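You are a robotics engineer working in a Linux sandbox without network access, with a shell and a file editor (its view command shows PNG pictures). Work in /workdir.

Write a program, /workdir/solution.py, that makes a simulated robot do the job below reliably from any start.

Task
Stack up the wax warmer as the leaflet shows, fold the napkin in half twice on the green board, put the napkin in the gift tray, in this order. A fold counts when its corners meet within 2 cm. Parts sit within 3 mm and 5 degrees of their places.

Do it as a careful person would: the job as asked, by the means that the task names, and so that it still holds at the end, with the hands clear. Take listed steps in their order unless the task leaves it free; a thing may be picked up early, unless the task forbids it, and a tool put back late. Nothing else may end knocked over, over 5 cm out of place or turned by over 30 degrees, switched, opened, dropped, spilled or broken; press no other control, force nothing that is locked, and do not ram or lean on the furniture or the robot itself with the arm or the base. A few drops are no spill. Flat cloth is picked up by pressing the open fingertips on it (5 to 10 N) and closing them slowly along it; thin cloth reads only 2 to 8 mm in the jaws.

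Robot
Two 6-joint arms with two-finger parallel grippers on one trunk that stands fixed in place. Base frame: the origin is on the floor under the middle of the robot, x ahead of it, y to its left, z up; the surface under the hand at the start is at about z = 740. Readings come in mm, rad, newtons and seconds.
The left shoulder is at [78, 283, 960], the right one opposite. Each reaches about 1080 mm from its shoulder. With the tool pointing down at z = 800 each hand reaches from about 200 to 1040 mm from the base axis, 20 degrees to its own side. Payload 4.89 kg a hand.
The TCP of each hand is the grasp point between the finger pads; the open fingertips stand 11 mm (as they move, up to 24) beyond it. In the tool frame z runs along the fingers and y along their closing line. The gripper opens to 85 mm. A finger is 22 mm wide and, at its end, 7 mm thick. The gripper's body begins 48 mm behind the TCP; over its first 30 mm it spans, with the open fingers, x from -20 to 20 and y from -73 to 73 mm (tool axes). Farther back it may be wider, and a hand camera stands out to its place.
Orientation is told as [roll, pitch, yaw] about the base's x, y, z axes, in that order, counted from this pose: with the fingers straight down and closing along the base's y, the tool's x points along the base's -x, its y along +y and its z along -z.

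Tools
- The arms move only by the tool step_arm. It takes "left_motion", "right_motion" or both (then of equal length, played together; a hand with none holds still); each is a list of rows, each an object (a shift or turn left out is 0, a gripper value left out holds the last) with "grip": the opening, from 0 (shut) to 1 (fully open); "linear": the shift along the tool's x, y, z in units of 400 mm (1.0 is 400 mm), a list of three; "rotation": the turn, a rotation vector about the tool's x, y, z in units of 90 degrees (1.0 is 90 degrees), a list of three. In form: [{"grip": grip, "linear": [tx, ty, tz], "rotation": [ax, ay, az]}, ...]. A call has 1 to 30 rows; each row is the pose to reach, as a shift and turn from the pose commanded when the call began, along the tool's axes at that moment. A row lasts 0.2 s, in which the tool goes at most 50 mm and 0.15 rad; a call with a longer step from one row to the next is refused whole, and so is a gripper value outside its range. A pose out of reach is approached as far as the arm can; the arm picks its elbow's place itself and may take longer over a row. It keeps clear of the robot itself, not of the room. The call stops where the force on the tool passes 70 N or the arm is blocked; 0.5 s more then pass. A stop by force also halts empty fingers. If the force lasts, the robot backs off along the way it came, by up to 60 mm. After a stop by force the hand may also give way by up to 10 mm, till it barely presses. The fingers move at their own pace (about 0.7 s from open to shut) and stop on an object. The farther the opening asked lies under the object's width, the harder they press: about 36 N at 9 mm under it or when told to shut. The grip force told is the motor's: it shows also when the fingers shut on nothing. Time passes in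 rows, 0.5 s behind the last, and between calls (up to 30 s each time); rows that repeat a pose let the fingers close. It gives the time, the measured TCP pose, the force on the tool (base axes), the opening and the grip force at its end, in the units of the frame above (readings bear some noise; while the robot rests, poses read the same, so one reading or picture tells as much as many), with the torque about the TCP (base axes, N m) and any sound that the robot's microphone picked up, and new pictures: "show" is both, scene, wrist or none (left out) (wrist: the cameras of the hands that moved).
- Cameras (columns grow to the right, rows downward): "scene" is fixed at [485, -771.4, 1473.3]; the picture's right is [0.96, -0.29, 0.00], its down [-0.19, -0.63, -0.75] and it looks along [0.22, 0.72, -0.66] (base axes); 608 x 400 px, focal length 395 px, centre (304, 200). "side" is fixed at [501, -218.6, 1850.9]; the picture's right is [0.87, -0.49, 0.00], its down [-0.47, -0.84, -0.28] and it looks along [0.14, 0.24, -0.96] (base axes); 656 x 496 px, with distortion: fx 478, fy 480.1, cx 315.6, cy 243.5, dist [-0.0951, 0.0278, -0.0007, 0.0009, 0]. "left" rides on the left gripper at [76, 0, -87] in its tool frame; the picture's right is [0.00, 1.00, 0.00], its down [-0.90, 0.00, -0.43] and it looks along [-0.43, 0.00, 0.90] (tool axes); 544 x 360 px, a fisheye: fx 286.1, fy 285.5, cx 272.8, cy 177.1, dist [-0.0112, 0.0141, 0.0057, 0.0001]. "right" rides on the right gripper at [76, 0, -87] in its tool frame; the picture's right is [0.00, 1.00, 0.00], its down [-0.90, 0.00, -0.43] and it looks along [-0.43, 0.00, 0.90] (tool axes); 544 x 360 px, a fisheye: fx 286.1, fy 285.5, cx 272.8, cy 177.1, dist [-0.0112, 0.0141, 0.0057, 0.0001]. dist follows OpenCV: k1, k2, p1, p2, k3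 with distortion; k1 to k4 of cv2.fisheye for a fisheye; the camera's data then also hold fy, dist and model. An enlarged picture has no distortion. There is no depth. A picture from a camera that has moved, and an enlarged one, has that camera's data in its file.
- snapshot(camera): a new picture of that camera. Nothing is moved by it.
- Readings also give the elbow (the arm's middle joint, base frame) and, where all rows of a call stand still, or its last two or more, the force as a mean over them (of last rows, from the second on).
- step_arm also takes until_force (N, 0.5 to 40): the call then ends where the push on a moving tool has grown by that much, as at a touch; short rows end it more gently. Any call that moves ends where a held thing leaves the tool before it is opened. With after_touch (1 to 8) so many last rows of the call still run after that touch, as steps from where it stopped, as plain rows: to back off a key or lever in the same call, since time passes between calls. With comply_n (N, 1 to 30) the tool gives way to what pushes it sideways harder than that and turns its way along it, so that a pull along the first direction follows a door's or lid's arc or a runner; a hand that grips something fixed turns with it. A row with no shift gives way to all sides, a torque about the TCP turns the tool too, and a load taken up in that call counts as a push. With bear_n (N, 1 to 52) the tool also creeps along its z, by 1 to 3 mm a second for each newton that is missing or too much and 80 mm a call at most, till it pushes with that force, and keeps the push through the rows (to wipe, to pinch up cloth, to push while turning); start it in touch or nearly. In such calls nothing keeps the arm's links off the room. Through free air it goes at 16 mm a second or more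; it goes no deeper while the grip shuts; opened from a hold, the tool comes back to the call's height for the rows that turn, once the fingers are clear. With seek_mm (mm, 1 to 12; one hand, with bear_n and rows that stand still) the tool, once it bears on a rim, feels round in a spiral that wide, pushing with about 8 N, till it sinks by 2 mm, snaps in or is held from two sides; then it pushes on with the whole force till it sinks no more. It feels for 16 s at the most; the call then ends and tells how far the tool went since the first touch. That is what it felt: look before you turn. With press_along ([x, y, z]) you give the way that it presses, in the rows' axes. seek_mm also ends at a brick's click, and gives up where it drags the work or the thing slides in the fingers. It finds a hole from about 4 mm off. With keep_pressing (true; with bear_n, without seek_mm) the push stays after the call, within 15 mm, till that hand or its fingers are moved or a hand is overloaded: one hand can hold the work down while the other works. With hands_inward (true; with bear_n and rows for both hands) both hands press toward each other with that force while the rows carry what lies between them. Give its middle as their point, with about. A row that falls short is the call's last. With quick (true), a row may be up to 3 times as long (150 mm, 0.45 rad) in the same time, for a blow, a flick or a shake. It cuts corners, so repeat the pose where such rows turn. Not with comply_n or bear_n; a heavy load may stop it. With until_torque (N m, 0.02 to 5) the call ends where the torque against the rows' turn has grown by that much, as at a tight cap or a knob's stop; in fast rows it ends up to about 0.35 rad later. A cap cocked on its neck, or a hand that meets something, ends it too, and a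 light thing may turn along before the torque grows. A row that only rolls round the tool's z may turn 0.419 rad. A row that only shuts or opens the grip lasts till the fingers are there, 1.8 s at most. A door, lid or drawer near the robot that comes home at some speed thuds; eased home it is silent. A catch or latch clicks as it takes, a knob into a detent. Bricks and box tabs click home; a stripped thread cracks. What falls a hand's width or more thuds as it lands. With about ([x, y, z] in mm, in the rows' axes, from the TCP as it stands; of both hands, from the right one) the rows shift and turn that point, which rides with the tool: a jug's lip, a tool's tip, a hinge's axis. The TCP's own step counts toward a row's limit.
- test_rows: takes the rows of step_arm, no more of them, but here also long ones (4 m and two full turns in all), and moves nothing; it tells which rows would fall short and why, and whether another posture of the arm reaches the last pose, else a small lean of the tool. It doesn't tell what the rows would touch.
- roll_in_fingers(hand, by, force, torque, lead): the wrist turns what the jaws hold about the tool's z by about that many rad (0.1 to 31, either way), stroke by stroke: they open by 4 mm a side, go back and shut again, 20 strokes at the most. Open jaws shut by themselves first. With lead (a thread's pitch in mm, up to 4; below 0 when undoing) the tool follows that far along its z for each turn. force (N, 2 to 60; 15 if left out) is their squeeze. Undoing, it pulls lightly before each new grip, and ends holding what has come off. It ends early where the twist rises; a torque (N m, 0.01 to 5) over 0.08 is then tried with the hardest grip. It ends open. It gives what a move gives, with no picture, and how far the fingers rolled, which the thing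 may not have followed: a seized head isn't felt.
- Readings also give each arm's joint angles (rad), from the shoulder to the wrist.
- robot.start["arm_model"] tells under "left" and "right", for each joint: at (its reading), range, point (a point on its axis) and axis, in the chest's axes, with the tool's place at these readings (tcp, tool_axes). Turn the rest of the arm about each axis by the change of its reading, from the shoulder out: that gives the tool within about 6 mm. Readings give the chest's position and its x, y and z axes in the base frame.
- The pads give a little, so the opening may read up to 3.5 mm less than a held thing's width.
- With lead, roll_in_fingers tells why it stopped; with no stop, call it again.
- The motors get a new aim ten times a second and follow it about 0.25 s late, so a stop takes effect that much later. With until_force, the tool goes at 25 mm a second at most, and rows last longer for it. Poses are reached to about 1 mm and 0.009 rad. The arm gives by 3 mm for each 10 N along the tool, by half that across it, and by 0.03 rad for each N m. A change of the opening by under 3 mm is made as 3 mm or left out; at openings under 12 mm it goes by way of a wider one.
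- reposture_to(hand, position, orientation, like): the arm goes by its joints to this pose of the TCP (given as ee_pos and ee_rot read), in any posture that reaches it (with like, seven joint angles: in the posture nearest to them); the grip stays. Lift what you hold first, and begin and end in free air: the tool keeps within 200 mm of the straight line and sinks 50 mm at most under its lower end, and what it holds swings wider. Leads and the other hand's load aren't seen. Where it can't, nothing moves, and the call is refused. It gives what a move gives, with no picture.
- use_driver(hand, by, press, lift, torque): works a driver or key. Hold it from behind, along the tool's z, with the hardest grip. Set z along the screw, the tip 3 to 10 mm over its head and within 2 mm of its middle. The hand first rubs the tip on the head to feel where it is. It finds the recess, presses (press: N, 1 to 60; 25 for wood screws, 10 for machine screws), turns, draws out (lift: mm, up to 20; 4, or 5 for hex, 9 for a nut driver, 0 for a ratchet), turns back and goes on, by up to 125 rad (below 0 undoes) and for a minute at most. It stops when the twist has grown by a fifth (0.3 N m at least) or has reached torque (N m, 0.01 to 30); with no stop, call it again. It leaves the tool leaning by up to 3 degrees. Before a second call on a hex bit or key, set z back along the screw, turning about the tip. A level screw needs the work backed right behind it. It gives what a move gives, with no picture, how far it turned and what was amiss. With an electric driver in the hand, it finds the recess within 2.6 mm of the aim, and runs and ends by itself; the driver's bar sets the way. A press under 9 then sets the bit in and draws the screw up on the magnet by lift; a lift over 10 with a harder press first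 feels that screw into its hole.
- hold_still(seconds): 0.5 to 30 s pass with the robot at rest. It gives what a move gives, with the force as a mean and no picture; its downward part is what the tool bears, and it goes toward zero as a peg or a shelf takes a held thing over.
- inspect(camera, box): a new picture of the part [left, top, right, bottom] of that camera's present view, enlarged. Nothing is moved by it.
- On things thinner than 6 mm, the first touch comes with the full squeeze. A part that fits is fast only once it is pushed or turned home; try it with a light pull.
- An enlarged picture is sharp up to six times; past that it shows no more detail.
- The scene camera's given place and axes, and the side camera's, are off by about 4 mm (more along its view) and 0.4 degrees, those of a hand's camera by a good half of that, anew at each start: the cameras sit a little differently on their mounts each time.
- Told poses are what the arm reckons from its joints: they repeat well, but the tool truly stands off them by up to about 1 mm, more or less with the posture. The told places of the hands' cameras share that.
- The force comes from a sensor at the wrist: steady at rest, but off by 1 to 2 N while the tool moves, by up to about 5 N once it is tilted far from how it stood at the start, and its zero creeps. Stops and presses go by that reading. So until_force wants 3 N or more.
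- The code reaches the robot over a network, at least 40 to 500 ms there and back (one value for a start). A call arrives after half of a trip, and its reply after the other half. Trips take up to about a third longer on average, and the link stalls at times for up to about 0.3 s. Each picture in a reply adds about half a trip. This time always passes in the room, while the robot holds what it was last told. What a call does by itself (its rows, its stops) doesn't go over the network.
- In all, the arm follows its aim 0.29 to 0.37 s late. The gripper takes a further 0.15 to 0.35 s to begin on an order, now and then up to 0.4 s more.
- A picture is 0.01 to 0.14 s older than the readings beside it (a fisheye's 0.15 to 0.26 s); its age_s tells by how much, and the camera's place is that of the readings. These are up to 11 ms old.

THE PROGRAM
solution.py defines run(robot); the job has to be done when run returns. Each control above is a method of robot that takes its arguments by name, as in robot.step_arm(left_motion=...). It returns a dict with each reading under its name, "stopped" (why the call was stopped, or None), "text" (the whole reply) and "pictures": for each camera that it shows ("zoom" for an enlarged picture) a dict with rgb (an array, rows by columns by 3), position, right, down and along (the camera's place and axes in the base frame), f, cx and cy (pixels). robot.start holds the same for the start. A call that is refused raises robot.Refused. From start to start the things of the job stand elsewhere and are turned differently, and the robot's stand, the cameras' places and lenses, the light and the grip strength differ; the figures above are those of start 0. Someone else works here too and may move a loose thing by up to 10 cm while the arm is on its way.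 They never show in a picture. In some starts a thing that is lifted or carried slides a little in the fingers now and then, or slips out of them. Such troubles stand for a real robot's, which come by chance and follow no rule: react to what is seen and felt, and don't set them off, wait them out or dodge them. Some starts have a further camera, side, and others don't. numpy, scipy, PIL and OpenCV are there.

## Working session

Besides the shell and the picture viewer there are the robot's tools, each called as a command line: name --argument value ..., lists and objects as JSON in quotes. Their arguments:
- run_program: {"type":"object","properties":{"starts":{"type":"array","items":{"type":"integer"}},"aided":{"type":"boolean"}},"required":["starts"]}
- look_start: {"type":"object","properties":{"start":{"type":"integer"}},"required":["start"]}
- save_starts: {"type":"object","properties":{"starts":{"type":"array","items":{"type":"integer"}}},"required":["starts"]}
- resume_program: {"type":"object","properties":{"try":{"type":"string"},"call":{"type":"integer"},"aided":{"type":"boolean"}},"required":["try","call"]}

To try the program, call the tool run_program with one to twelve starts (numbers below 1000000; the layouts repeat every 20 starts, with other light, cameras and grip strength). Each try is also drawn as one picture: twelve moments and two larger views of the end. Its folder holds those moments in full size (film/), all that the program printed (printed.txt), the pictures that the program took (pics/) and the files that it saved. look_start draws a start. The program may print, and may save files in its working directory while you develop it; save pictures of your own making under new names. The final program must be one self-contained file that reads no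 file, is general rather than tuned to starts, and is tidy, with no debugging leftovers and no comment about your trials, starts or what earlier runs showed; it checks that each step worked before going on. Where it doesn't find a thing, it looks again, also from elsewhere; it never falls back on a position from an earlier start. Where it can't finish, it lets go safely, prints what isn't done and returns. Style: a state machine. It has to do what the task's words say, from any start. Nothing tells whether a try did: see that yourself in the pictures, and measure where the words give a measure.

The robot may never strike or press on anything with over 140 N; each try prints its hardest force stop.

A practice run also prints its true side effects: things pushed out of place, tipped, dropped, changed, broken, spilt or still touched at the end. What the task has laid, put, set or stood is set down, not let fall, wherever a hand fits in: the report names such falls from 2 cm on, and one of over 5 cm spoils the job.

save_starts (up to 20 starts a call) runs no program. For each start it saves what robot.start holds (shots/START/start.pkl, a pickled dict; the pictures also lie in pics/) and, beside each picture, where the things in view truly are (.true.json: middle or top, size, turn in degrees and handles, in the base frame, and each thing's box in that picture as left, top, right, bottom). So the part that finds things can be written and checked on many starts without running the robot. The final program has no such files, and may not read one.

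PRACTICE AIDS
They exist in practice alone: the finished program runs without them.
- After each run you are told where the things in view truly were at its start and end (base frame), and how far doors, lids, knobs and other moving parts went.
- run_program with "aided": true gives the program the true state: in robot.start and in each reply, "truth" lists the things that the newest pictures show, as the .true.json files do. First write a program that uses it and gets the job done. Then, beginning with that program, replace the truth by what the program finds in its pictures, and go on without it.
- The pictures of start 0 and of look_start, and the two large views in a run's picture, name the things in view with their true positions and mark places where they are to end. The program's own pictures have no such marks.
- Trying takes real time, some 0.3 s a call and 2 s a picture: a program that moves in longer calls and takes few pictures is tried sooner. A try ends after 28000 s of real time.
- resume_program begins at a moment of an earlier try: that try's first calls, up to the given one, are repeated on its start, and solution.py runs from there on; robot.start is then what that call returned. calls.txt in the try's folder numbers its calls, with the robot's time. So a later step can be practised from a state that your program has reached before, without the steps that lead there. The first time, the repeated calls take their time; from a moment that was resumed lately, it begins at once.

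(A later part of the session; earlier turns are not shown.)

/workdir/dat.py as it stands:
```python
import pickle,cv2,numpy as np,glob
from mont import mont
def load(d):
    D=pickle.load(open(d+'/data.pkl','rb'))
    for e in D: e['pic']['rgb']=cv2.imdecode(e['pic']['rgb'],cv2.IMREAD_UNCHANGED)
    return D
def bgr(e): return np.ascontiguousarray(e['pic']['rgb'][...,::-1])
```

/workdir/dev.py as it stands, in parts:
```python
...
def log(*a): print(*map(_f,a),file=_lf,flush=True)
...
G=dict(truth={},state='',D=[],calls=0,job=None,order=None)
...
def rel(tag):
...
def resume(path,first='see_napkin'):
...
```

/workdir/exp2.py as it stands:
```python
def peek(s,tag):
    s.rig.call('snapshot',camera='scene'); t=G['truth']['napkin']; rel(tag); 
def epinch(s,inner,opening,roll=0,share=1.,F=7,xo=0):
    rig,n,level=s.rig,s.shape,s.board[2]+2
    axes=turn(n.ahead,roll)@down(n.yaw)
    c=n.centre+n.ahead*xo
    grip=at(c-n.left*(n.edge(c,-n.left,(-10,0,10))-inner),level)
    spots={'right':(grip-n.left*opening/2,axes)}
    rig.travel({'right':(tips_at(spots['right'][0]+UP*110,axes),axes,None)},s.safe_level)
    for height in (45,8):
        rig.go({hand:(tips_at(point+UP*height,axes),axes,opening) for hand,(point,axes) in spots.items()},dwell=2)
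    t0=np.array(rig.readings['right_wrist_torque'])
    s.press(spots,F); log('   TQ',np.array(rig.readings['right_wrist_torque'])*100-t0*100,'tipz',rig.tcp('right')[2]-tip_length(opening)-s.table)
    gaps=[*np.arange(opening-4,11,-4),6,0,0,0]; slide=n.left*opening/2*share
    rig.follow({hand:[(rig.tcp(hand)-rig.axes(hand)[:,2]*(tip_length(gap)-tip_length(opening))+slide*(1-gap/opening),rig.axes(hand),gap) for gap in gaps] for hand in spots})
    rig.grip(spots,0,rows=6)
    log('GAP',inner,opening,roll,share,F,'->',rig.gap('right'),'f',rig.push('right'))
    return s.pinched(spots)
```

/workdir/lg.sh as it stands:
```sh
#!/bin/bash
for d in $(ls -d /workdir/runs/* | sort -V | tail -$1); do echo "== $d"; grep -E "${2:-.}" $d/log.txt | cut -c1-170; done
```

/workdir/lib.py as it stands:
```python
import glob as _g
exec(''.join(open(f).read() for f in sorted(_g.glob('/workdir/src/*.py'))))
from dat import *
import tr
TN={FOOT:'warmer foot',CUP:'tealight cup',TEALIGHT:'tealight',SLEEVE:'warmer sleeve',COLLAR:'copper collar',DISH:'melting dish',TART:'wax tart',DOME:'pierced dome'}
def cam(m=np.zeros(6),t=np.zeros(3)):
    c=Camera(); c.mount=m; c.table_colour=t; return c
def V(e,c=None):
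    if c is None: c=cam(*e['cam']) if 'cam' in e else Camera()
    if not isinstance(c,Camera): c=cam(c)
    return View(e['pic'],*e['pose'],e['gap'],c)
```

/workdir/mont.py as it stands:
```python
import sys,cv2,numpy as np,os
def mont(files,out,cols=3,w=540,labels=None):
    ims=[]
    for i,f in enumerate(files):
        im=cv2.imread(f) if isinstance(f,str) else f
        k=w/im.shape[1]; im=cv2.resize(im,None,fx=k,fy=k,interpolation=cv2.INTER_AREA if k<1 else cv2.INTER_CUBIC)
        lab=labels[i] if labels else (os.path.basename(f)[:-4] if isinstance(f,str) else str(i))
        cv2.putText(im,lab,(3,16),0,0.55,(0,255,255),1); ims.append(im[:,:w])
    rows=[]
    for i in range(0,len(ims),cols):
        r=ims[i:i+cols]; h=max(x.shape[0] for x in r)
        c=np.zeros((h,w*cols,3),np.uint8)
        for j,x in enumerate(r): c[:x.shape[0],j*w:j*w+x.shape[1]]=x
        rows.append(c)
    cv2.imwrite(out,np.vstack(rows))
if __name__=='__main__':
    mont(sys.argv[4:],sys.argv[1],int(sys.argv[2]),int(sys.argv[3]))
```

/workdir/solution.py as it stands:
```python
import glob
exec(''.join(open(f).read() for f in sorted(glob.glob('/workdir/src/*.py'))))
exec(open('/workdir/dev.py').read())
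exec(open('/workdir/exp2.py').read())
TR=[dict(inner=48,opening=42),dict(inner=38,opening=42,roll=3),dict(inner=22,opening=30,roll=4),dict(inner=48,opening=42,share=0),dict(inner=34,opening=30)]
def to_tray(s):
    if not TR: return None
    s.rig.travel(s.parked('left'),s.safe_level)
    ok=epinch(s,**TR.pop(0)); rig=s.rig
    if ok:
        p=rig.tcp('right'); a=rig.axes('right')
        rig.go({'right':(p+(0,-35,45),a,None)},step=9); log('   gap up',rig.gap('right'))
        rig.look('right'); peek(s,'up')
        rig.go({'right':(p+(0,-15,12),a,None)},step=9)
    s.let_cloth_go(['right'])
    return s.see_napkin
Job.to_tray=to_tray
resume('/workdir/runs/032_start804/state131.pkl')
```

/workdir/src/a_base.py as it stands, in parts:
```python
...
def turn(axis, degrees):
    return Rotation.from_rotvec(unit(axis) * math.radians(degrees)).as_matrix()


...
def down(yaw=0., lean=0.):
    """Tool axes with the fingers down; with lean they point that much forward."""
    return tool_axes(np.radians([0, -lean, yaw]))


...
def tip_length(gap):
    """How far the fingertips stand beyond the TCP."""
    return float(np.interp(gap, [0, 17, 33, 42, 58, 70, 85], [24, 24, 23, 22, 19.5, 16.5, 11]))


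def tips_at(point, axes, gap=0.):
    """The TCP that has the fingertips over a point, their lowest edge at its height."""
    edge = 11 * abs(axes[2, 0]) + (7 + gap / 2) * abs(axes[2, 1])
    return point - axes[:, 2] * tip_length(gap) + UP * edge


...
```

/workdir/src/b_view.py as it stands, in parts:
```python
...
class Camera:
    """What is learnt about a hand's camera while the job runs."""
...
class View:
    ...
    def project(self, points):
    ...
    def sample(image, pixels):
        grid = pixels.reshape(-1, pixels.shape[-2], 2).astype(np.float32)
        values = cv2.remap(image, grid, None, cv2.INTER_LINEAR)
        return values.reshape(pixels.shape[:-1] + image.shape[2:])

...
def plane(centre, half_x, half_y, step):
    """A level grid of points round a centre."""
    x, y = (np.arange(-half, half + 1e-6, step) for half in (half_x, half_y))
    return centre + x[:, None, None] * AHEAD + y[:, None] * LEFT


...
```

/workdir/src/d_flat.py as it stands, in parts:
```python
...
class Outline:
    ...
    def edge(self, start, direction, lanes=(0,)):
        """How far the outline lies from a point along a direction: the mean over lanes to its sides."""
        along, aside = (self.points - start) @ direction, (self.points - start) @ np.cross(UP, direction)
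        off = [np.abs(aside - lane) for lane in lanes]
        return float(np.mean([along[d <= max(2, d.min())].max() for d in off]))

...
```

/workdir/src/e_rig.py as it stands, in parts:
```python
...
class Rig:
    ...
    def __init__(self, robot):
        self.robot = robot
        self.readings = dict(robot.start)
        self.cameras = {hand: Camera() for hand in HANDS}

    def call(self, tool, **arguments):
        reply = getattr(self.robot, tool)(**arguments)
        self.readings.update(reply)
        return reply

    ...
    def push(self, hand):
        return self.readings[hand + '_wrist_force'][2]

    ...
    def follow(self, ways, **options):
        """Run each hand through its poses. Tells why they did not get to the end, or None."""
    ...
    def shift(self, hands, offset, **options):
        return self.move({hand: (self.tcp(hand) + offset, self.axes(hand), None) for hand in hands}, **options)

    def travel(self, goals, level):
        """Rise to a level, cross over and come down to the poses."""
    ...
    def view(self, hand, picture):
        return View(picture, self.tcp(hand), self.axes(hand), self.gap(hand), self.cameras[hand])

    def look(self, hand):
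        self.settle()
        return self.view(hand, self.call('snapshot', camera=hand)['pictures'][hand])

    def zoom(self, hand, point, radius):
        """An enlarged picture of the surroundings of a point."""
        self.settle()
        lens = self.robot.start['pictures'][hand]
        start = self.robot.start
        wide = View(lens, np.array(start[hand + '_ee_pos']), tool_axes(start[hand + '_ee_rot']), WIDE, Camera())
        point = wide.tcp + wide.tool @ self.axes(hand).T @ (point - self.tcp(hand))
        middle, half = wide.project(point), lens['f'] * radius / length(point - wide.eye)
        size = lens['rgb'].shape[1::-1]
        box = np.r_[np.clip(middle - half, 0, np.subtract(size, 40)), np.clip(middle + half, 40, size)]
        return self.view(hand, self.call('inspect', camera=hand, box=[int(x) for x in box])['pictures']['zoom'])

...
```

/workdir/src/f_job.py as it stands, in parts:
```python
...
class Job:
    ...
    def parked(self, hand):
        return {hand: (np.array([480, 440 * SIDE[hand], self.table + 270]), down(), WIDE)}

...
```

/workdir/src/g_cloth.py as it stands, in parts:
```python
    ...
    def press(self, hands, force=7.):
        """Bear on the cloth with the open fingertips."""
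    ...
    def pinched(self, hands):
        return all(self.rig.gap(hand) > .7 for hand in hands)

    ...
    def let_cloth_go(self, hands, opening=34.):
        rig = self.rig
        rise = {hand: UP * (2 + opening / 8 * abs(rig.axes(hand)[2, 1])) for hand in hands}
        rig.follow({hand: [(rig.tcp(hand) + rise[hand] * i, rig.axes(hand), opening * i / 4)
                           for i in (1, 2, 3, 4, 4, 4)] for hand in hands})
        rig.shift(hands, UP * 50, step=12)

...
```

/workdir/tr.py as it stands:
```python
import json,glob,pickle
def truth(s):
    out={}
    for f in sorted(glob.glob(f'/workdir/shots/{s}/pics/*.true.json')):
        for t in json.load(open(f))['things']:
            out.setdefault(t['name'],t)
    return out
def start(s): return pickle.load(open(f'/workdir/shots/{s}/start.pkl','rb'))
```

```bash
cd /workdir && cat runs/025_*/solution.py | head -9 | cut -c1-250; sed -n 1,200p cloth.py | cut -c1-220 | tail -75
```

```text
exec(open('/workdir/base.py').read()); exec(open('/workdir/cloth.py').read())
def run(robot):
    g=H(robot); v=startno()//20%4
    P=dict(b1=0,fi=9,ni=12,t=24,ft=4,op=42,F=7,a1=30,an=30,af=30,end=0,st=1,ci=22,cop=42,dz=50,dy=0,L=190,a3=0)
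    P.update([dict(),dict(an=45,af=45),dict(an=15,af=45),dict(an=45,af=15)][v]); log(P)
    import sys; sys.path.insert(0,'/workdir'); import tr; T=tr.truth(startno()%20); P['tray']=T['gift tray'].get('top') or T['gift tray']['centre']
    B=np.array(T['green board']['top'])
    order=fold1(g,B,P); carry(g,B,P,order,*fold2(g,B,P,order))
exec(open('/workdir/base.py').read()); exec(open('/workdir/cloth.py').read())
def look(g,h,tag):
    g.upd(g.r.hold_still(seconds=.5)); g.upd(g.r.snapshot(camera=h)); P=dict(g.last['pictures'][h]); P['rgb']=cv2.imencode('.png',P['rgb'])[1]
    D.append(dict(tag=tag,pic=P,pose=g.pose(h),gap=g.rd[h+'_finger_gap'],truth={t['name']:t for t in g.last.get('truth',[])},hand=h)); pickle.dump(D,open('data.pkl','wb'))
def rel(g,tag,ex,order):
    C=corners(g)[order]; ey=np.cross(up,ex); d=C-C[0]
    log('REL',tag,[(int(round(x@ex)),int(round(x@ey))) for x in d[1:]],'max',int(np.linalg.norm(C[:,None,:2]-C[None,:,:2],axis=2).max()))

exec(open('/workdir/v0.py').read())
def scan(g,h,p,ex,yaw):
    """outline along ex through p, and the stripe's offset near both ends, from two opposite yaws"""
    out=[]; ey=np.cross(up,ex)
    for y in (yaw+90,yaw-90):
        g.move(h,p+up*100,ori(yaw)); g.move(h,p+up*100,ori(y),grip=1); look(g,h,'edge'); v=View(g.last['pictures'][h],g.pose(h),85)
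        def line(o,d,s,side): 
            uv=v.project(o+s[:,None,None]*d+np.array(side)[:,None]*np.cross(up,d)).astype(np.float32)
            return np.log(cv2.remap(v.rgb,uv,None,cv2.INTER_LINEAR)+8.).mean(1)
        s=np.arange(-100,100,.25); L=line(p,ex,s,[-24,-20,-16,16,20,24.]); b=L[:,2]+L[:,0]-2*L[:,1]
        k=np.nonzero(b>(b[300:500].mean()+min(b[:20].mean(),b[-20:].mean()))/2)[0]; k=np.split(k,np.nonzero(np.diff(k)>8)[0]+1); k=max(k,key=len); e=[s[k[0]],s[k[-1]]]
        for x in (e[0]+20,e[1]-20):
            t=np.arange(-25,25,.25); L=line(p+ex*x,ey,t,[-3,0,3.]); b=L[:,1]-L[:,2]; e.append(t[b>(b.max()+np.median(b))/2].mean())
        out.append(e)
    log('scan',np.round(out,1).tolist()); g.move(h,p+up*120,ori(yaw)); return np.mean(out,0)
def fold1(g,B,P):
    C=corners(g); fi=sorted(np.argsort(C[:,0])[2:],key=lambda i:-C[i,1]); ni=sorted(np.argsort(C[:,0])[:2],key=lambda i:-C[i,1])
    far=C[fi]; near=C[ni]; order=[fi[0],ni[0],fi[1],ni[1]]
    l,r=(far[0]+near[0])/2,(far[1]+near[1])/2; ey=unit((l-r)*[1,1,0]); ex=np.cross(ey,up); yaw=math.degrees(math.atan2(ex[1],ex[0]))
    G={'left':l-ey*20+ex*P['b1'],'right':r+ey*10+ex*P['b1']}; Hh=145
    Rs={h:ori(yaw+90) for h in G}; w=np.linalg.norm(G['left']-G['right'])/2
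    g.both({h:tcp(G[h]+up*130,Rs[h]) for h in G})
    G=pinch(g,G,Rs); log('GAP1',[g.rd[h+'_finger_gap'] for h in G])
    g.both({h:tcp(G[h]+up*Hh,Rs[h]) for h in G},step=12); lognap(g,'hang')
    ex=np.array([1.,0,0]); S={h:np.array([np.clip(480,B[0]-180,B[0]-100),B[1]-15+w*SG[h],ZB]) for h in G}; Rs={h:ori(90) for h in G}
    for a in range(P['a1'],-1,-5):
        W=layway(S,Rs,ex,Hh-3,150,{h:a for h in G})
        if worst(W)<803: break
    log('TILT',a); lay(g,W); release(g,G)
    g.both({'right':(B+[-150,-330,280],ori(0),1),'left':(B+[-150,330,280],ori(0),1)},show='scene')
    return order
def fold2(g,B,P,order):
    fh,nh='right','left'
    g.move(nh,B+[-120,0,220],ori(0,10)); look(g,nh,'strip')
    C=corners(g)[order]; log('F1',np.round(C[1]-C[0])[:2],np.round(C[3]-C[2])[:2])
    l=(C[0]+C[1])/2; r=(C[2]+C[3])/2; ey=unit((l-r)*[1,1,0]); ex=np.cross(ey,up); yaw=math.degrees(math.atan2(ex[1],ex[0]))
    m=(l+r)/2+ex*68; m[2]=746; e0,e1,s0,s1=scan(g,nh,m,ex,yaw); g.move(nh,m+[-60,250,170],ori(0)); s0+=P['dy']; s1+=P['dy']; t=P['t']
    G={nh:m+ex*(e0+P['fi']+11*math.cos(math.radians(t)))+ey*s0*P['st'],fh:m+ex*(e1-P['ni'])+ey*s1*P['st']}; Rs={fh:ori(yaw,P['ft']),nh:ori(yaw,-t)}
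    g.both({h:tcp(G[h]+up*160+ey*(SG[h]*200 if h==nh else 0),Rs[h]) for h in G})
    g.guard(g.both({h:tcp(G[h]+up*110,Rs[h])[:2]+(P['op']/85,) for h in G}))
    G=pinch(g,G,Rs,op=P['op'],F=P['F'],z=ZB+2,end=P['end'],show='wrist'); log('GAP2',fh,[g.rd[h+'_finger_gap'] for h in G]); Hh=147
    g.both({h:tcp(G[h]+up*40,Rs[h]) for h in G},step=6); log('GAP2',fh,[g.rd[h+'_finger_gap'] for h in G])
    g.both({h:tcp(G[h]+up*Hh,Rs[h]) for h in G},step=12); rel(g,'hang',ex,order); lognap(g,'hang')
    w=np.linalg.norm(G[fh]-G[nh])/2; Rs={fh:ori(0,P['ft']),nh:ori(0,-t)}; ex=np.array([1.,0,0]); ey=np.array([0,1.,0])
    for x in np.linspace(np.clip(P['tray'][0],B[0]-85,B[0]+85),B[0]-85,12):
        S={fh:np.array([x+w,B[1]-145+P['L'],ZB]),nh:np.array([x-w,B[1]-145+P['L'],ZB])}
        W=layway(S,Rs,-ey,Hh-3,P['L'],{fh:P['af'],nh:P['an']},zend=10)
        if worst(W)<803: break
    log('TILT x short',round(P['tray'][0]-x)); lay(g,W); release(g,G)
    q=(S['left']+S['right'])/2-ey*P['L']
    g.both({fh:(g.pose(fh)[0]+[0,-150,100],ori(0),None),nh:(g.pose(nh)[0]+[0,0,100],ori(0),None)})
    g.both({'right':(B+[-100,-480,280],ori(0),1)}); g.move('left',q+[0,70,170],ori(0,-10),grip=1); look(g,'left','quarter'); rel(g,'F2',ex,order)
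    return q,ex,ey,0
def carry(g,B,P,order,q,ex,ey,yaw):
    m=q+ey*60; m[2]=750; d=-ey; v=View(g.last['pictures']['left'],g.pose('left'),85)
    s=np.arange(0,100,.25); uv=v.project(m+s[:,None,None]*d+np.array([-10,0,10.])[:,None]*ex).astype(np.float32)
    L=np.log(cv2.remap(v.rgb,uv,None,cv2.INTER_LINEAR)+8.).mean(1); b=L[:,2]+L[:,0]-2*L[:,1]
    e=s[np.nonzero(b>np.median(b[:150])*.3+.7*b[-40:].mean())[0][-1]]; log('qscan',e)
    g.move('left',B+[-200,330,280],ori(0)); op=P['cop']
    h='right'; G={h:m+d*(e-P['ci']+op/2)}; Rs={h:ori(0)}
    g.move(h,G[h]+up*130,Rs[h]); G=pinch(g,G,Rs,op=op,shift=-d*op/2); log('GAP3',g.rd['right_finger_gap']); rel(g,'pinch3',ex,order)
    T=np.array(P['tray']); p0=G[h]; p3=np.array([T[0],T[1]-58,ZB]); n=int(np.linalg.norm(p3-p0)/9); W=[]; a=P['a3']
    for t in np.linspace(0,1,n+1)[1:]:
        p=p0+(p3-p0)*[min(1,t*2),t,0]; s=t*n*9
        W.append(tcp(p+up*np.interp(s,[0,40,n*9-60,n*9],[0,P['dz'],P['dz'],14]),about([1,0,0],a*min(1,t*4))@ori(0)))
    for i in range(0,n,10): g.path({h:W[i:i+10]}); rel(g,'drag',ex,order)
    release(g,G)
    g.move(h,T+[0,0,200],ori(0),grip=1); look(g,h,'end'); rel(g,'F3',ex,order); log('INTRAY',np.round(corners(g).mean(0)-T))
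```

```bash
cd /workdir && cat > exp2.py <<'EOF'
def peek(s,tag):
    s.rig.call('snapshot',camera='scene'); t=G['truth']['napkin']; rel(tag); 
def shove(s,d):
    rig,n=s.rig,s.shape; axes=down(n.yaw); p=at(n.centre,s.board[2]+2)
    rig.travel({'right':(tips_at(p+UP*100,axes),axes,70)},s.safe_level)
    rig.go({'right':(tips_at(p+UP*8,axes,70),axes,70)},dwell=2); s.press(['right'],8)
    rig.go({'right':(rig.tcp('right')+d-UP*2,down(0),None)},step=8,dwell=2); rig.shift(['right'],UP*60,step=12)
def epinch(s,inner=22,opening=42,roll=0,share=1.,F=7,xo=0,along=False,bear=False):
    rig,n,level=s.rig,s.shape,s.board[2]+2
    axes=turn(n.ahead,roll)@down(n.yaw+90*along)
    c=n.centre+n.ahead*xo
    grip=at(c-n.left*(n.edge(c,-n.left,(-10,0,10))-inner),level)
    spots={'right':(grip-n.left*opening/2*(not along),axes)}
    rig.travel({'right':(tips_at(spots['right'][0]+UP*110,axes),axes,None)},s.safe_level)
    for height in (45,8):
        rig.go({hand:(tips_at(point+UP*height,axes),axes,opening) for hand,(point,axes) in spots.items()},dwell=2)
    t0=np.array(rig.readings['right_wrist_torque']); f0=np.array(rig.readings['right_wrist_force'])
    s.press(spots,F); log('   TQ',np.array(rig.readings['right_wrist_torque'])*100-t0*100,np.array(rig.readings['right_wrist_force'])-f0,'tipz',rig.tcp('right')[2]-tip_length(opening)-s.table)
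    gaps=[*np.arange(opening-4,11,-4),6,0,0,0]; slide=n.left*opening/2*share*(not along)
    rig.follow({hand:[(rig.tcp(hand)-rig.axes(hand)[:,2]*(tip_length(gap)-tip_length(opening))+slide*(1-gap/opening),rig.axes(hand),gap) for gap in gaps] for hand in spots},**(dict(bear_n=F) if bear else {}))
    rig.grip(spots,0,rows=6)
    log('GAP',inner,opening,roll,share,F,along,'->',rig.gap('right'),'f',rig.push('right'))
    return s.pinched(spots)
def trial(s):
    if not TR: return None
    s.rig.travel(s.parked('left'),s.safe_level); rig=s.rig
    if s.shape.centre[1]<s.board[1]+20:
        shove(s,at((s.board[0]-20-s.shape.centre[0],s.board[1]+70-s.shape.centre[1]),0)); return s.see_napkin
    ok=epinch(s,**TR.pop(0))
    if ok:
        p=rig.tcp('right'); a=rig.axes('right'); peek(s,'pinch')
        rig.go({'right':(p+(0,-40,48),a,None)},step=9); rig.go({'right':(p+(0,-70,48),a,None)},step=9); log('   gap up',rig.gap('right'))
        rig.look('right'); peek(s,'up')
        rig.go({'right':(p+(0,-120,12),a,None)},step=9)
    s.let_cloth_go(['right']); s.napkin=s.napkin-LEFT*100*ok
    return s.see_napkin
EOF
cat > solution.py <<'EOF'
import glob
exec(''.join(open(f).read() for f in sorted(glob.glob('/workdir/src/*.py'))))
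exec(open('/workdir/dev.py').read())
exec(open('/workdir/exp2.py').read())
Job.MOST_VISITS=60
TR=[dict(inner=22,opening=30,roll=4,F=9),dict(inner=22,opening=42,roll=4,F=9),dict(inner=8,opening=36,along=True),dict(inner=8,opening=46,along=True),dict(inner=14,opening=40,along=True)]
Job.to_tray=trial
resume('/workdir/runs/032_start804/state131.pkl')
EOF
```

```text
(no output)
```

resume_program --try "032_start804" --call 131 --aided true

```text
start 804: the program ran to its end; ended at 749 s after 244 calls; force stops 0; side effects: none; picture: runs/035_start804/film.png
truly, at the start (base frame, mm): warmer foot middle [710.0, 198.0, 750.0], turned -101.0 degrees; tealight cup middle [586.0, 279.0, 749.0], turned 157.0 degrees; tealight middle [853.0, 237.0, 756.0], turned 144.0 degrees; warmer sleeve middle [808.0, 434.0, 775.0], turned -10.0 degrees; copper collar middle [771.0, 308.0, 749.0], turned -12.0 degrees; melting dish middle [863.0, 341.0, 750.0], turned 36.0 degrees; wax tart middle [526.0, 217.0, 748.0], turned 88.0 degrees; pierced dome middle [598.0, 404.0, 760.0], turned 116.0 degrees; napkin middle [735.0, -79.0, 744.0], its own corners [[593.0, 70.0, 745.0], [585.0, -211.0, 745.0], [869.0, -223.0, 745.0], [876.0, 58.0, 745.0]], 100% lying open; green board top [710.0, -70.0, 744.0], turned -90.0 degrees; gift tray top [743.0, -371.0, 745.0], turned -91.0 degrees; gift tray middle [743.0, -371.0, 751.0], turned -91.0 degrees; wax tablet middle [705.0, 670.0, 789.0], turned -82.0 degrees; folded class t-shirt middle [752.0, 677.0, 771.0], turned -89.0 degrees; folded class t-shirt middle [744.0, 669.0, 750.0], turned -91.0 degrees
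truly, at the end (base frame, mm): warmer foot middle [710.0, 198.0, 750.0], turned -101.0 degrees; tealight cup middle [586.0, 279.0, 749.0], turned 157.0 degrees; tealight middle [853.0, 237.0, 756.0], turned 144.0 degrees; warmer sleeve middle [808.0, 434.0, 775.0], turned -10.0 degrees; copper collar middle [771.0, 308.0, 749.0], turned -12.0 degrees; melting dish middle [863.0, 341.0, 750.0], turned 36.0 degrees; wax tart middle [526.0, 217.0, 748.0], turned 88.0 degrees; pierced dome middle [598.0, 404.0, 760.0], turned 116.0 degrees; napkin middle [700.0, -126.0, 749.0], its own corners [[616.0, -72.0, 745.0], [640.0, -60.0, 745.0], [647.0, -53.0, 745.0], [642.0, -52.0, 747.0]], 27% lying open; green board top [710.0, -70.0, 744.0], turned -90.0 degrees; gift tray top [743.0, -371.0, 745.0], turned -91.0 degrees; gift tray middle [743.0, -371.0, 751.0], turned -91.0 degrees; wax tablet middle [705.0, 670.0, 789.0], turned -82.0 degrees; folded class t-shirt middle [752.0, 677.0, 771.0], turned -89.0 degrees; folded class t-shirt middle [744.0, 669.0, 750.0], turned -91.0 degrees
Done: stack the wax warmer
Done: fold the napkin twice
NOT DONE: put the napkin in the gift tray
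```

```bash
cd /workdir && ./lg.sh 1 "GAP|TQ|REL|gap up|outline|Error|STOP"
```

```text
== /workdir/runs/035_start804
   outline napkin (749.8,-163.5,745.9) (150.9,145.7) 5.11
REL see (-14,-2) (4,-1) (-4,-5) max 18
   STOP stopped in row 4 (right hand): the held thing left the tool; the commanded pose is now the measured one
   outline napkin (691.3,0.1,745.9) (150.5,148.2) 2.39
REL see (-14,-1) (4,-1) (-4,-5) max 18
   outline napkin (690.9,-3.0,745.9) (151.3,144.3) 1.86
REL see (-14,-1) (4,-1) (-4,-5) max 18
   TQ (-22.0,7.0,-3.0) (-2.3,0.1,8.2) tipz 5.31
GAP 22 30 4 1.00 9 False -> 7.20 f 10.20
REL pinch (-24,-23) (5,0) (-2,-4) max 37
   gap up 1.70
REL up (-23,-25) (5,0) (-2,-5) max 38
   outline napkin (680.0,-117.7,745.9) (163.2,147.9) 6.01
REL see (-24,-23) (5,0) (-2,-5) max 37
   STOP stopped in row 4 (right hand): the held thing left the tool; the commanded pose is now the measured one
   outline napkin (692.5,-1.9,745.9) (163.8,146.5) 2.03
REL see (-26,-19) (5,-1) (-3,-5) max 36
   outline napkin (691.0,-3.9,745.9) (163.0,146.0) 0.00
REL see (-26,-19) (5,-1) (-3,-5) max 36
   TQ (-15.0,-6.0,-1.0) (-2.7,-1.5,9.4) tipz 5.50
GAP 22 42 4 1.00 9 False -> 0.50 f 8.90
   outline napkin (692.6,7.3,745.9) (163.1,146.1) -0.92
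REL see (-26,-16) (5,-1) (-2,-5) max 34
   TQ (0.0,8.0,-1.0) (-0.9,-0.4,7.7) tipz 6.43
GAP 8 36 0 1.00 7 True -> 1.70 f 5.60
REL pinch (-28,-20) (6,-1) (-2,-5) max 39
   gap up 1.70
REL up (-28,-23) (5,-1) (-3,-4) max 40
   outline napkin (692.5,-114.7,745.9) (164.8,146.6) -5.61
REL see (-29,-17) (5,-2) (-3,-5) max 37
   outline napkin (693.6,-2.0,745.9) (164.9,148.8) 3.09
REL see (-27,-17) (5,-1) (-3,-5) max 36
   outline napkin (690.2,-4.9,745.9) (165.0,145.9) -0.96
REL see (-27,-17) (5,-1) (-3,-5) max 36
   TQ (6.0,9.0,0.0) (-1.4,-1.0,6.7) tipz 6.33
GAP 8 46 0 1.00 7 True -> 2.90 f 7.30
REL pinch (-27,-23) (5,0) (-2,-5) max 39
   gap up 2.90
REL up (-17,-25) (4,1) (-1,-7) max 33
   outline napkin (686.4,-129.8,745.9) (163.4,145.2) 3.37
REL see (-25,-22) (4,-1) (-3,-6) max 36
   STOP stopped in row 4 (right hand): the held thing left the tool; the commanded pose is now the measured one
   outline napkin (695.6,-8.7,745.9) (162.2,145.0) 5.56
REL see (-23,-10) (5,-1) (-2,-6) max 29
   outline napkin (693.2,-10.1,745.9) (161.7,143.2) 3.04
REL see (-23,-10) (5,-1) (-2,-6) max 29
   TQ (-2.0,5.0,0.0) (-0.8,-0.4,6.0) tipz 6.68
GAP 14 40 0 1.00 7 True -> 2.90 f 7.40
REL pinch (-25,-22) (5,1) (-2,-5) max 38
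   gap up 2.90
REL up (-18,-22) (4,-1) (-1,-8) max 30
   outline napkin (693.2,-131.2,745.9) (163.4,146.3) -5.19
REL see (-26,-20) (5,-1) (-2,-8) max 36
```

```bash
cd /workdir && sed -i "s/^TR=.*/TR=[dict(inner=22,opening=42,roll=1.5,F=20),dict(inner=34,opening=30,F=20),dict(inner=48,opening=42,F=20),dict(inner=24,opening=32,roll=1.5,F=20),dict(inner=36,opening=42,roll=1,F=14)]/" solution.py
```

```text
(no output)
```

resume_program --try "032_start804" --call 131 --aided true

```text
start 804: the program ran to its end; ended at 817 s after 285 calls; force stops 0; side effects: none; picture: runs/036_start804/film.png
truly, at the start (base frame, mm): warmer foot middle [710.0, 198.0, 750.0], turned -101.0 degrees; tealight cup middle [586.0, 279.0, 749.0], turned 157.0 degrees; tealight middle [853.0, 237.0, 756.0], turned 144.0 degrees; warmer sleeve middle [808.0, 434.0, 775.0], turned -10.0 degrees; copper collar middle [771.0, 308.0, 749.0], turned -12.0 degrees; melting dish middle [863.0, 341.0, 750.0], turned 36.0 degrees; wax tart middle [526.0, 217.0, 748.0], turned 88.0 degrees; pierced dome middle [598.0, 404.0, 760.0], turned 116.0 degrees; napkin middle [735.0, -79.0, 744.0], its own corners [[593.0, 70.0, 745.0], [585.0, -211.0, 745.0], [869.0, -223.0, 745.0], [876.0, 58.0, 745.0]], 100% lying open; green board top [710.0, -70.0, 744.0], turned -90.0 degrees; gift tray top [743.0, -371.0, 745.0], turned -91.0 degrees; gift tray middle [743.0, -371.0, 751.0], turned -91.0 degrees; wax tablet middle [705.0, 670.0, 789.0], turned -82.0 degrees; folded class t-shirt middle [752.0, 677.0, 771.0], turned -89.0 degrees; folded class t-shirt middle [744.0, 669.0, 750.0], turned -91.0 degrees
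truly, at the end (base frame, mm): warmer foot middle [710.0, 198.0, 750.0], turned -101.0 degrees; tealight cup middle [586.0, 279.0, 749.0], turned 157.0 degrees; tealight middle [853.0, 237.0, 756.0], turned 144.0 degrees; warmer sleeve middle [808.0, 434.0, 775.0], turned -10.0 degrees; copper collar middle [771.0, 308.0, 749.0], turned -12.0 degrees; melting dish middle [863.0, 341.0, 750.0], turned 36.0 degrees; wax tart middle [526.0, 217.0, 748.0], turned 88.0 degrees; pierced dome middle [598.0, 404.0, 760.0], turned 116.0 degrees; napkin middle [701.0, -122.0, 748.0], its own corners [[591.0, -133.0, 745.0], [634.0, -46.0, 745.0], [639.0, -47.0, 746.0], [646.0, -56.0, 749.0]], 30% lying open; green board top [710.0, -70.0, 744.0], turned -90.0 degrees; gift tray top [743.0, -371.0, 745.0], turned -91.0 degrees; gift tray middle [743.0, -371.0, 751.0], turned -91.0 degrees; wax tablet middle [705.0, 670.0, 789.0], turned -82.0 degrees; folded class t-shirt middle [752.0, 677.0, 771.0], turned -89.0 degrees; folded class t-shirt middle [744.0, 669.0, 750.0], turned -91.0 degrees
Done: stack the wax warmer
Done: fold the napkin twice
NOT DONE: put the napkin in the gift tray
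```

```bash
cd /workdir && ./lg.sh 1 "GAP|TQ|REL|gap up|Error" | uniq
```

```text
== /workdir/runs/036_start804
REL see (-14,-2) (4,-1) (-4,-5) max 18
REL see (-14,-1) (4,-1) (-3,-5) max 18
   TQ (8.0,15.0,0.0) (-5.2,0.9,19.1) tipz 4.60
GAP 22 42 1.50 1.00 20 False -> 1.90 f 21.80
REL pinch (-30,-26) (4,-1) (-3,-5) max 42
   gap up 1.70
REL up (-33,-45) (4,-1) (-3,-6) max 57
REL see (-31,-46) (4,-1) (-2,-6) max 57
REL see (-40,-39) (4,-2) (-4,-6) max 57
   TQ (41.0,24.0,5.0) (-2.4,3.7,19.9) tipz 4.91
GAP 34 30 0 1.00 20 False -> 4.80 f 24.30
REL pinch (-40,-43) (4,-1) (-3,-5) max 61
   gap up 0.70
REL up (-38,-73) (4,0) (-3,-5) max 84
REL see (-37,-76) (4,0) (-2,-6) max 86
REL see (-52,-67) (4,-2) (-3,-6) max 86
   TQ (29.0,19.0,4.0) (-4.0,0.2,18.7) tipz 5.30
GAP 48 42 0 1.00 20 False -> 6.00 f 19.30
REL pinch (-48,-67) (4,0) (-2,-4) max 85
   gap up 2.40
REL up (-54,-70) (4,7) (-2,5) max 96
REL see (-62,-64) (4,6) (-2,7) max 96
REL see (-55,-69) (2,6) (-4,6) max 94
   TQ (33.0,-3.0,3.0) (-3.4,2.1,18.7) tipz 4.84
GAP 24 32 1.50 1.00 20 False -> 6.70 f 21.80
REL pinch (-53,-67) (3,6) (-3,7) max 92
   gap up 2.40
REL up (-51,-58) (-3,10) (-10,11) max 83
REL see (-61,-57) (-7,11) (-13,12) max 87
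REL see (-60,-61) (-6,10) (-12,12) max 89
   TQ (30.0,1.0,5.0) (-3.0,0.9,12.8) tipz 4.60
GAP 36 42 1 1.00 14 False -> 2.40 f 15.40
REL pinch (-56,-70) (-6,9) (-12,9) max 93
   gap up 2.40
REL up (-48,-80) (-6,9) (-12,9) max 98
REL see (-55,-77) (-7,9) (-12,10) max 98
```

```bash
cd /workdir && grep -h GAP3 runs/024_*/log.txt runs/025_*/log.txt | tr '\n' ' '; for d in runs/026* runs/032*; do echo; echo -n "${d##*/} "; grep -hE "^GAP|REL (roll|push|lay)" $d/log.txt | cut -c1-50 | head -9 | tr '\n' '|'; done
python - <<'EOF'
import re
p='/workdir/src/e_rig.py'; s=open(p).read()
old=s[s.index("        lens = self.robot.start['pictures'][hand]"):s.index("        point = wide.tcp")]
new="""        wide, lens = self.wide[hand], self.wide[hand].picture
"""
s=s.replace(old,new)
s=s.replace("""        self.cameras = {hand: Camera() for hand in HANDS}
""","""        self.cameras = {hand: Camera() for hand in HANDS}
        self.wide = {}                # the last whole picture of each hand's camera
""")
s=s.replace("""        return self.view(hand, self.call('snapshot', camera=hand)['pictures'][hand])
""","""        self.wide[hand] = self.view(hand, self.call('snapshot', camera=hand)['pictures'][hand])
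        return self.wide[hand]
""")
open(p,'w').write(s)
EOF
cat >> exp2.py <<'EOF'
def sideviews(s,tag):
    rig,n=s.rig,s.shape; rig.travel(s.parked('left'),s.safe_level)
    e=at(n.centre-n.left*73,s.table+8); out=[]
    for p,yaw,r in ((e-n.ahead*75,0,50),(e,90,90)):
        a=turn(UP,yaw+n.yaw)@down(0,48); d=turn(UP,yaw+n.yaw)@AHEAD
        rig.travel({'right':(p-d*55+UP*60,a,WIDE)},s.safe_level)
        if 'right' not in rig.wide: rig.look('right')
        v=rig.zoom('right',p+d*20*(yaw==0),r); cv2.imwrite('/workdir/view/sv_%s_%d.png'%(tag,yaw),v.picture['rgb'][...,::-1])
    rig.travel(s.parked('right'),s.safe_level)
def dab(s,hand,point,slide,yaw,top=35,low=3):
    rig=s.rig; axes=down(yaw)
    rig.travel({hand:(tips_at(point+UP*top,axes),axes,0)},s.table+90)
    rig.follow({hand:[(tips_at(point+slide*k+UP*(top+(low-top)*k),axes),axes,None) for k in np.r_[np.linspace(0,1,12),1,1]]})
    rig.shift([hand],UP*45,step=8)
def vroll(s,inset=11,low=2,run=22,y0=22):
    n=s.shape; v=at(n.centre+n.ahead*n.edge(n.centre,n.ahead,(-40,-30))-n.left*n.edge(n.centre,-n.left,(30,40)),s.table+4)
    s.rig.travel(s.parked('left'),s.safe_level)
    s.rig.travel({'right':(v+UP*150,down(),0)},s.safe_level); s.rig.grip(['right'],0)
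    dab(s,'right',v-n.ahead*inset+n.left*y0,-n.left*run,n.yaw,low=low); peek(s,'roll')
EOF
cat > solution.py <<'EOF'
import glob
exec(''.join(open(f).read() for f in sorted(glob.glob('/workdir/src/*.py'))))
exec(open('/workdir/dev.py').read())
exec(open('/workdir/exp2.py').read())
def t(s):
    sideviews(s,'nat'); vroll(s); sideviews(s,'roll')
Job.to_tray=t
resume('/workdir/runs/032_start804/state105.pkl')
EOF
```

```text
GAP3 6.8 GAP3 0.0 GAP3 26.0 GAP3 5.9 GAP3 0.0 GAP3 0.0 GAP3 5.2 GAP3 0.0 GAP3 5.2 GAP3 0.0 GAP3 6.1 GAP3 0.0 GAP3 6.0 GAP3 0.0 
026_start720 
026_start725 
026_start740 GAP 2.00 2.00|GAP 2.40 2.80|GAP 2.80|
026_start745 GAP 1.90 1.90|GAP 5.50 5.20|GAP 1.90|
032_start801 GAP 5.20 2.00|GAP 4.40 6.80|REL lay v16 (-11,-1) (8,0) (-1,-12) max 19|REL roll v9 (-11,-2) (6,0) (-4,-11) max 17|REL push v9 (-13,-2) (5,0) (-4,-8) max 18|GAP 6.80|
032_start804 GAP 1.90 1.90|GAP 2.40 4.80|REL lay v16 (-12,-3) (8,-5) (0,-12) max 20|REL roll v8 (-12,-4) (5,-2) (-3,-9) max 17|REL push v8 (-14,-2) (4,-1) (-4,-5) max 18|GAP 34.30|GAP 33.60|GAP 34.30|GAP 33.60|
032_start822 GAP 4.30 2.00|GAP 2.60 5.30|REL lay v8 (-12,-2) (8,-7) (-1,-17) max 21|REL roll v7 (-12,-5) (5,-2) (-4,-12) max 17|REL push v7 (-13,-4) (5,-1) (-3,-9) max 18|GAP 34.00|GAP 34.30|GAP 34.00|GAP 33.70|
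032_start826 GAP 2.00 2.00|GAP 2.40 4.80|REL lay v2 (-13,-3) (10,-5) (-1,-17) max 23|REL roll v8 (-12,-5) (7,-1) (-4,-13) max 19|REL push v8 (-14,-4) (7,-1) (-4,-10) max 21|GAP 34.30|GAP 34.00|GAP 34.00|GAP 34.00|
032_start843 GAP 2.00 2.00|GAP 2.50 11.50|REL lay v16 (-7,1) (-6,-12) (-10,-20) max 22|REL roll v7 (-7,0) (-7,-11) (-11,-19) max 22|REL push v5 (-8,0) (-8,-7) (-12,-14) max 18|GAP 2.80|
032_start849 GAP 2.00 2.00|GAP 4.00 4.40|REL lay v16 (-12,-2) (8,-2) (-2,-11) max 20|REL roll v6 (-12,-2) (6,1) (-4,-8) max 18|REL push v4 (-13,-3) (5,0) (-4,-5) max 18|GAP 34.10|GAP 2.00|
032_start867 GAP 2.10 2.10|GAP 2.40 6.30|REL lay v26 (-13,1) (7,-12) (-2,-29) max 32|REL roll v8 (-10,-3) (6,-4) (-3,-20) max 20|REL push v7 (-12,-2) (5,-2) (-4,-14) max 17|GAP 2.80|
032_start871 GAP 1.50 1.90|GAP 2.30 2.30|REL lay v2 (-11,-2) (10,-14) (-1,-29) max 29|REL roll v6 (-11,-5) (5,-6) (-6,-21) max 22|REL push v5 (-14,-5) (3,-5) (-7,-17) max 18|GAP 1.50|
```

resume_program --try "032_start804" --call 105 --aided true

```text
start 804: the program ran to its end; ended at 305 s after 46 calls; force stops 0; side effects: none; picture: runs/037_start804/film.png
truly, at the start (base frame, mm): warmer foot middle [710.0, 198.0, 750.0], turned -101.0 degrees; tealight cup middle [586.0, 279.0, 749.0], turned 157.0 degrees; tealight middle [853.0, 237.0, 756.0], turned 144.0 degrees; warmer sleeve middle [808.0, 434.0, 775.0], turned -10.0 degrees; copper collar middle [771.0, 308.0, 749.0], turned -12.0 degrees; melting dish middle [863.0, 341.0, 750.0], turned 36.0 degrees; wax tart middle [526.0, 217.0, 748.0], turned 88.0 degrees; pierced dome middle [598.0, 404.0, 760.0], turned 116.0 degrees; napkin middle [735.0, -79.0, 744.0], its own corners [[593.0, 70.0, 745.0], [585.0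, -211.0, 745.0], [869.0, -223.0, 745.0], [876.0, 58.0, 745.0]], 100% lying open; green board top [710.0, -70.0, 744.0], turned -90.0 degrees; gift tray top [743.0, -371.0, 745.0], turned -91.0 degrees; gift tray middle [743.0, -371.0, 751.0], turned -91.0 degrees; wax tablet middle [705.0, 670.0, 789.0], turned -82.0 degrees; folded class t-shirt middle [752.0, 677.0, 771.0], turned -89.0 degrees; folded class t-shirt middle [744.0, 669.0, 750.0], turned -91.0 degrees
truly, at the end (base frame, mm): warmer foot middle [710.0, 198.0, 750.0], turned -101.0 degrees; tealight cup middle [586.0, 279.0, 749.0], turned 157.0 degrees; tealight middle [853.0, 237.0, 756.0], turned 144.0 degrees; warmer sleeve middle [808.0, 434.0, 775.0], turned -10.0 degrees; copper collar middle [771.0, 308.0, 749.0], turned -12.0 degrees; melting dish middle [863.0, 341.0, 750.0], turned 36.0 degrees; wax tart middle [526.0, 217.0, 748.0], turned 88.0 degrees; pierced dome middle [598.0, 404.0, 760.0], turned 116.0 degrees; napkin middle [745.0, -146.0, 747.0], its own corners [[670.0, -77.0, 746.0], [679.0, -82.0, 745.0], [687.0, -75.0, 745.0], [682.0, -73.0, 747.0]], 27% lying open; green board top [710.0, -70.0, 744.0], turned -90.0 degrees; gift tray top [743.0, -371.0, 745.0], turned -91.0 degrees; gift tray middle [743.0, -371.0, 751.0], turned -91.0 degrees; wax tablet middle [705.0, 670.0, 789.0], turned -82.0 degrees; folded class t-shirt middle [752.0, 677.0, 771.0], turned -89.0 degrees; folded class t-shirt middle [744.0, 669.0, 750.0], turned -91.0 degrees
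Done: stack the wax warmer
Done: fold the napkin twice
NOT DONE: put the napkin in the gift tray
```

```bash
cd /workdir && ./lg.sh 1 "GAP|TQ|REL|gap up|Error|STOP|SHORT" | uniq; python mont.py view/m.png 2 640 view/sv_nat_0.png view/sv_nat_90.png view/sv_roll_0.png view/sv_roll_90.png
```

```text
== /workdir/runs/037_start804
REL see (-12,-3) (8,-5) (0,-12) max 20
REL roll (-12,-4) (5,-2) (-3,-9) max 17
```

View /workdir/view/m.png

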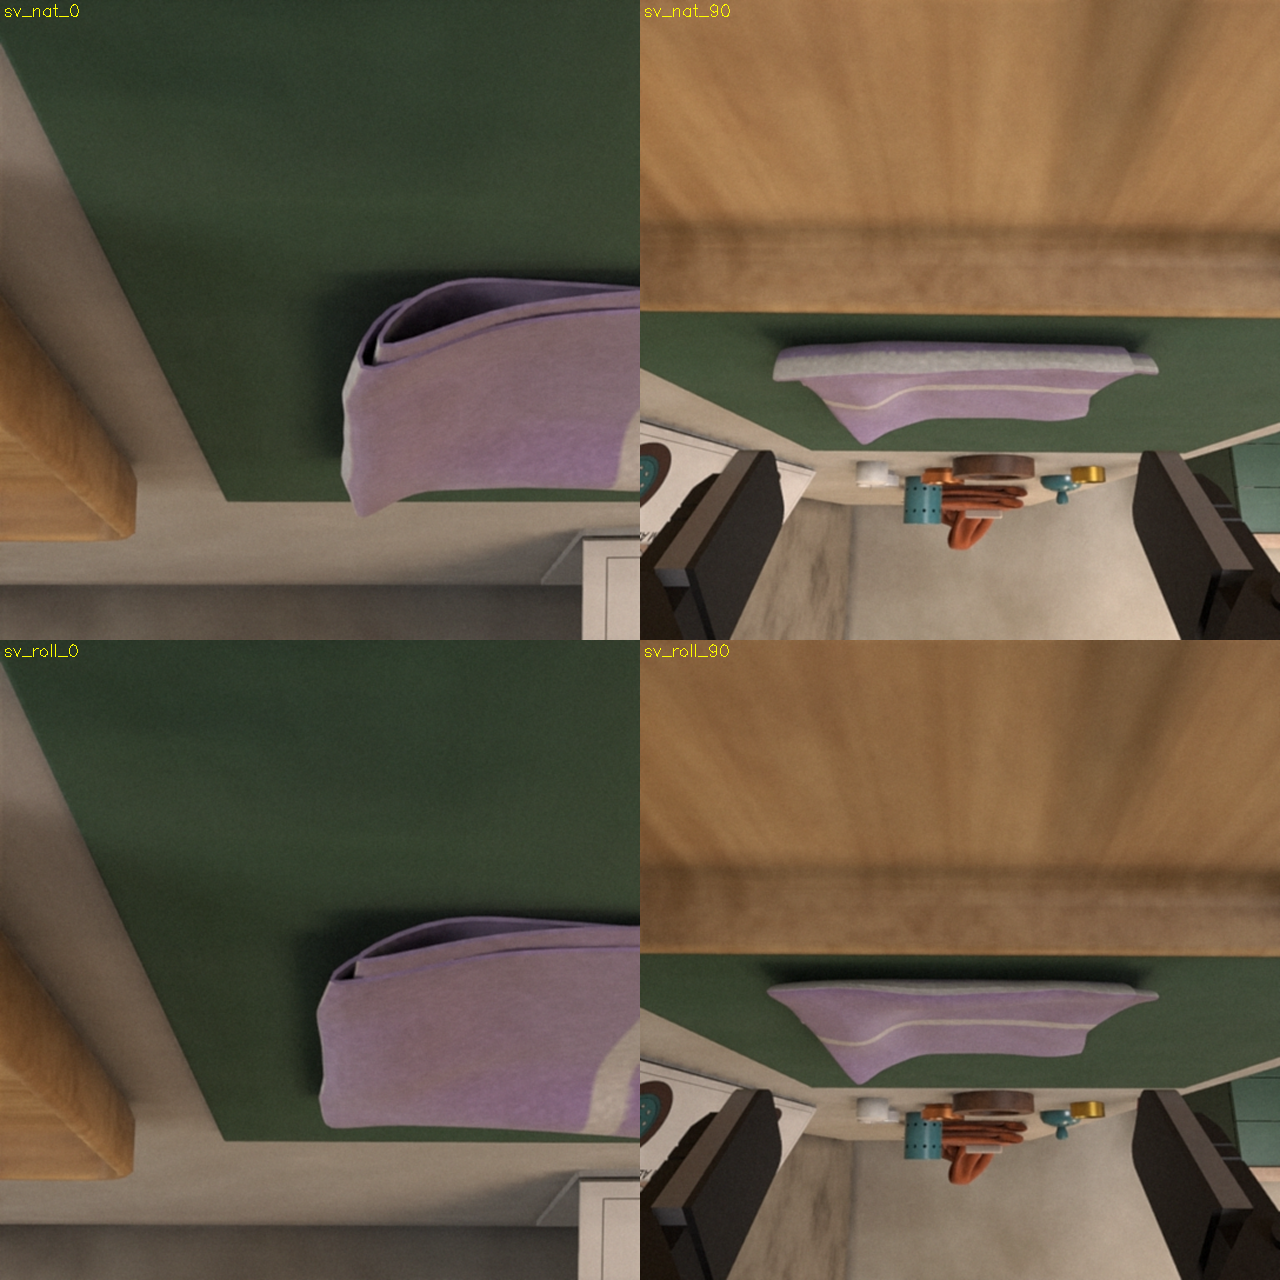

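```bash
cd /workdir && cat > t16.py <<'EOF'
from lib import *
import pickle
from mont import mont
ims=[];lab=[]
for run in ['032_start804','032_start801','032_start849','032_start871']:
    D=pickle.load(open('runs/%s/data.pkl'%run,'rb'))
    E=[e for e in D if e['tag']=='see_napkin']
    for e in E:
        C=np.array(e['truth']['napkin']['own_corners'],float)
        if np.ptp(C[:,:2],axis=0).max()<60: break
    i=[k for k,x in enumerate(E) if x is e][0]
    for e in E[i+1:i+2]:
        e=dict(e); e['pic']=dict(e['pic']); e['pic']['rgb']=cv2.imdecode(e['pic']['rgb'],1) if e['pic']['rgb'].ndim<3 else e['pic']['rgb']
        v=V(e); t=e['truth']['napkin']; c=at(t['centre'],750)
        g=plane(c,105,105,.35)[::-1,::-1]; im=v.sample(v.picture['rgb'],v.project(g))[...,::-1].copy()
        for q in t['own_corners']: cv2.circle(im,(int((c[1]+105-q[1])/.35),int((c[0]+105-q[0])/.35)),3,(0,255,255),-1)
        ims.append(im); lab.append(run)
mont(ims,'view/m.png',2,600,lab)
EOF
python t16.py
```

```text
(no output)
```

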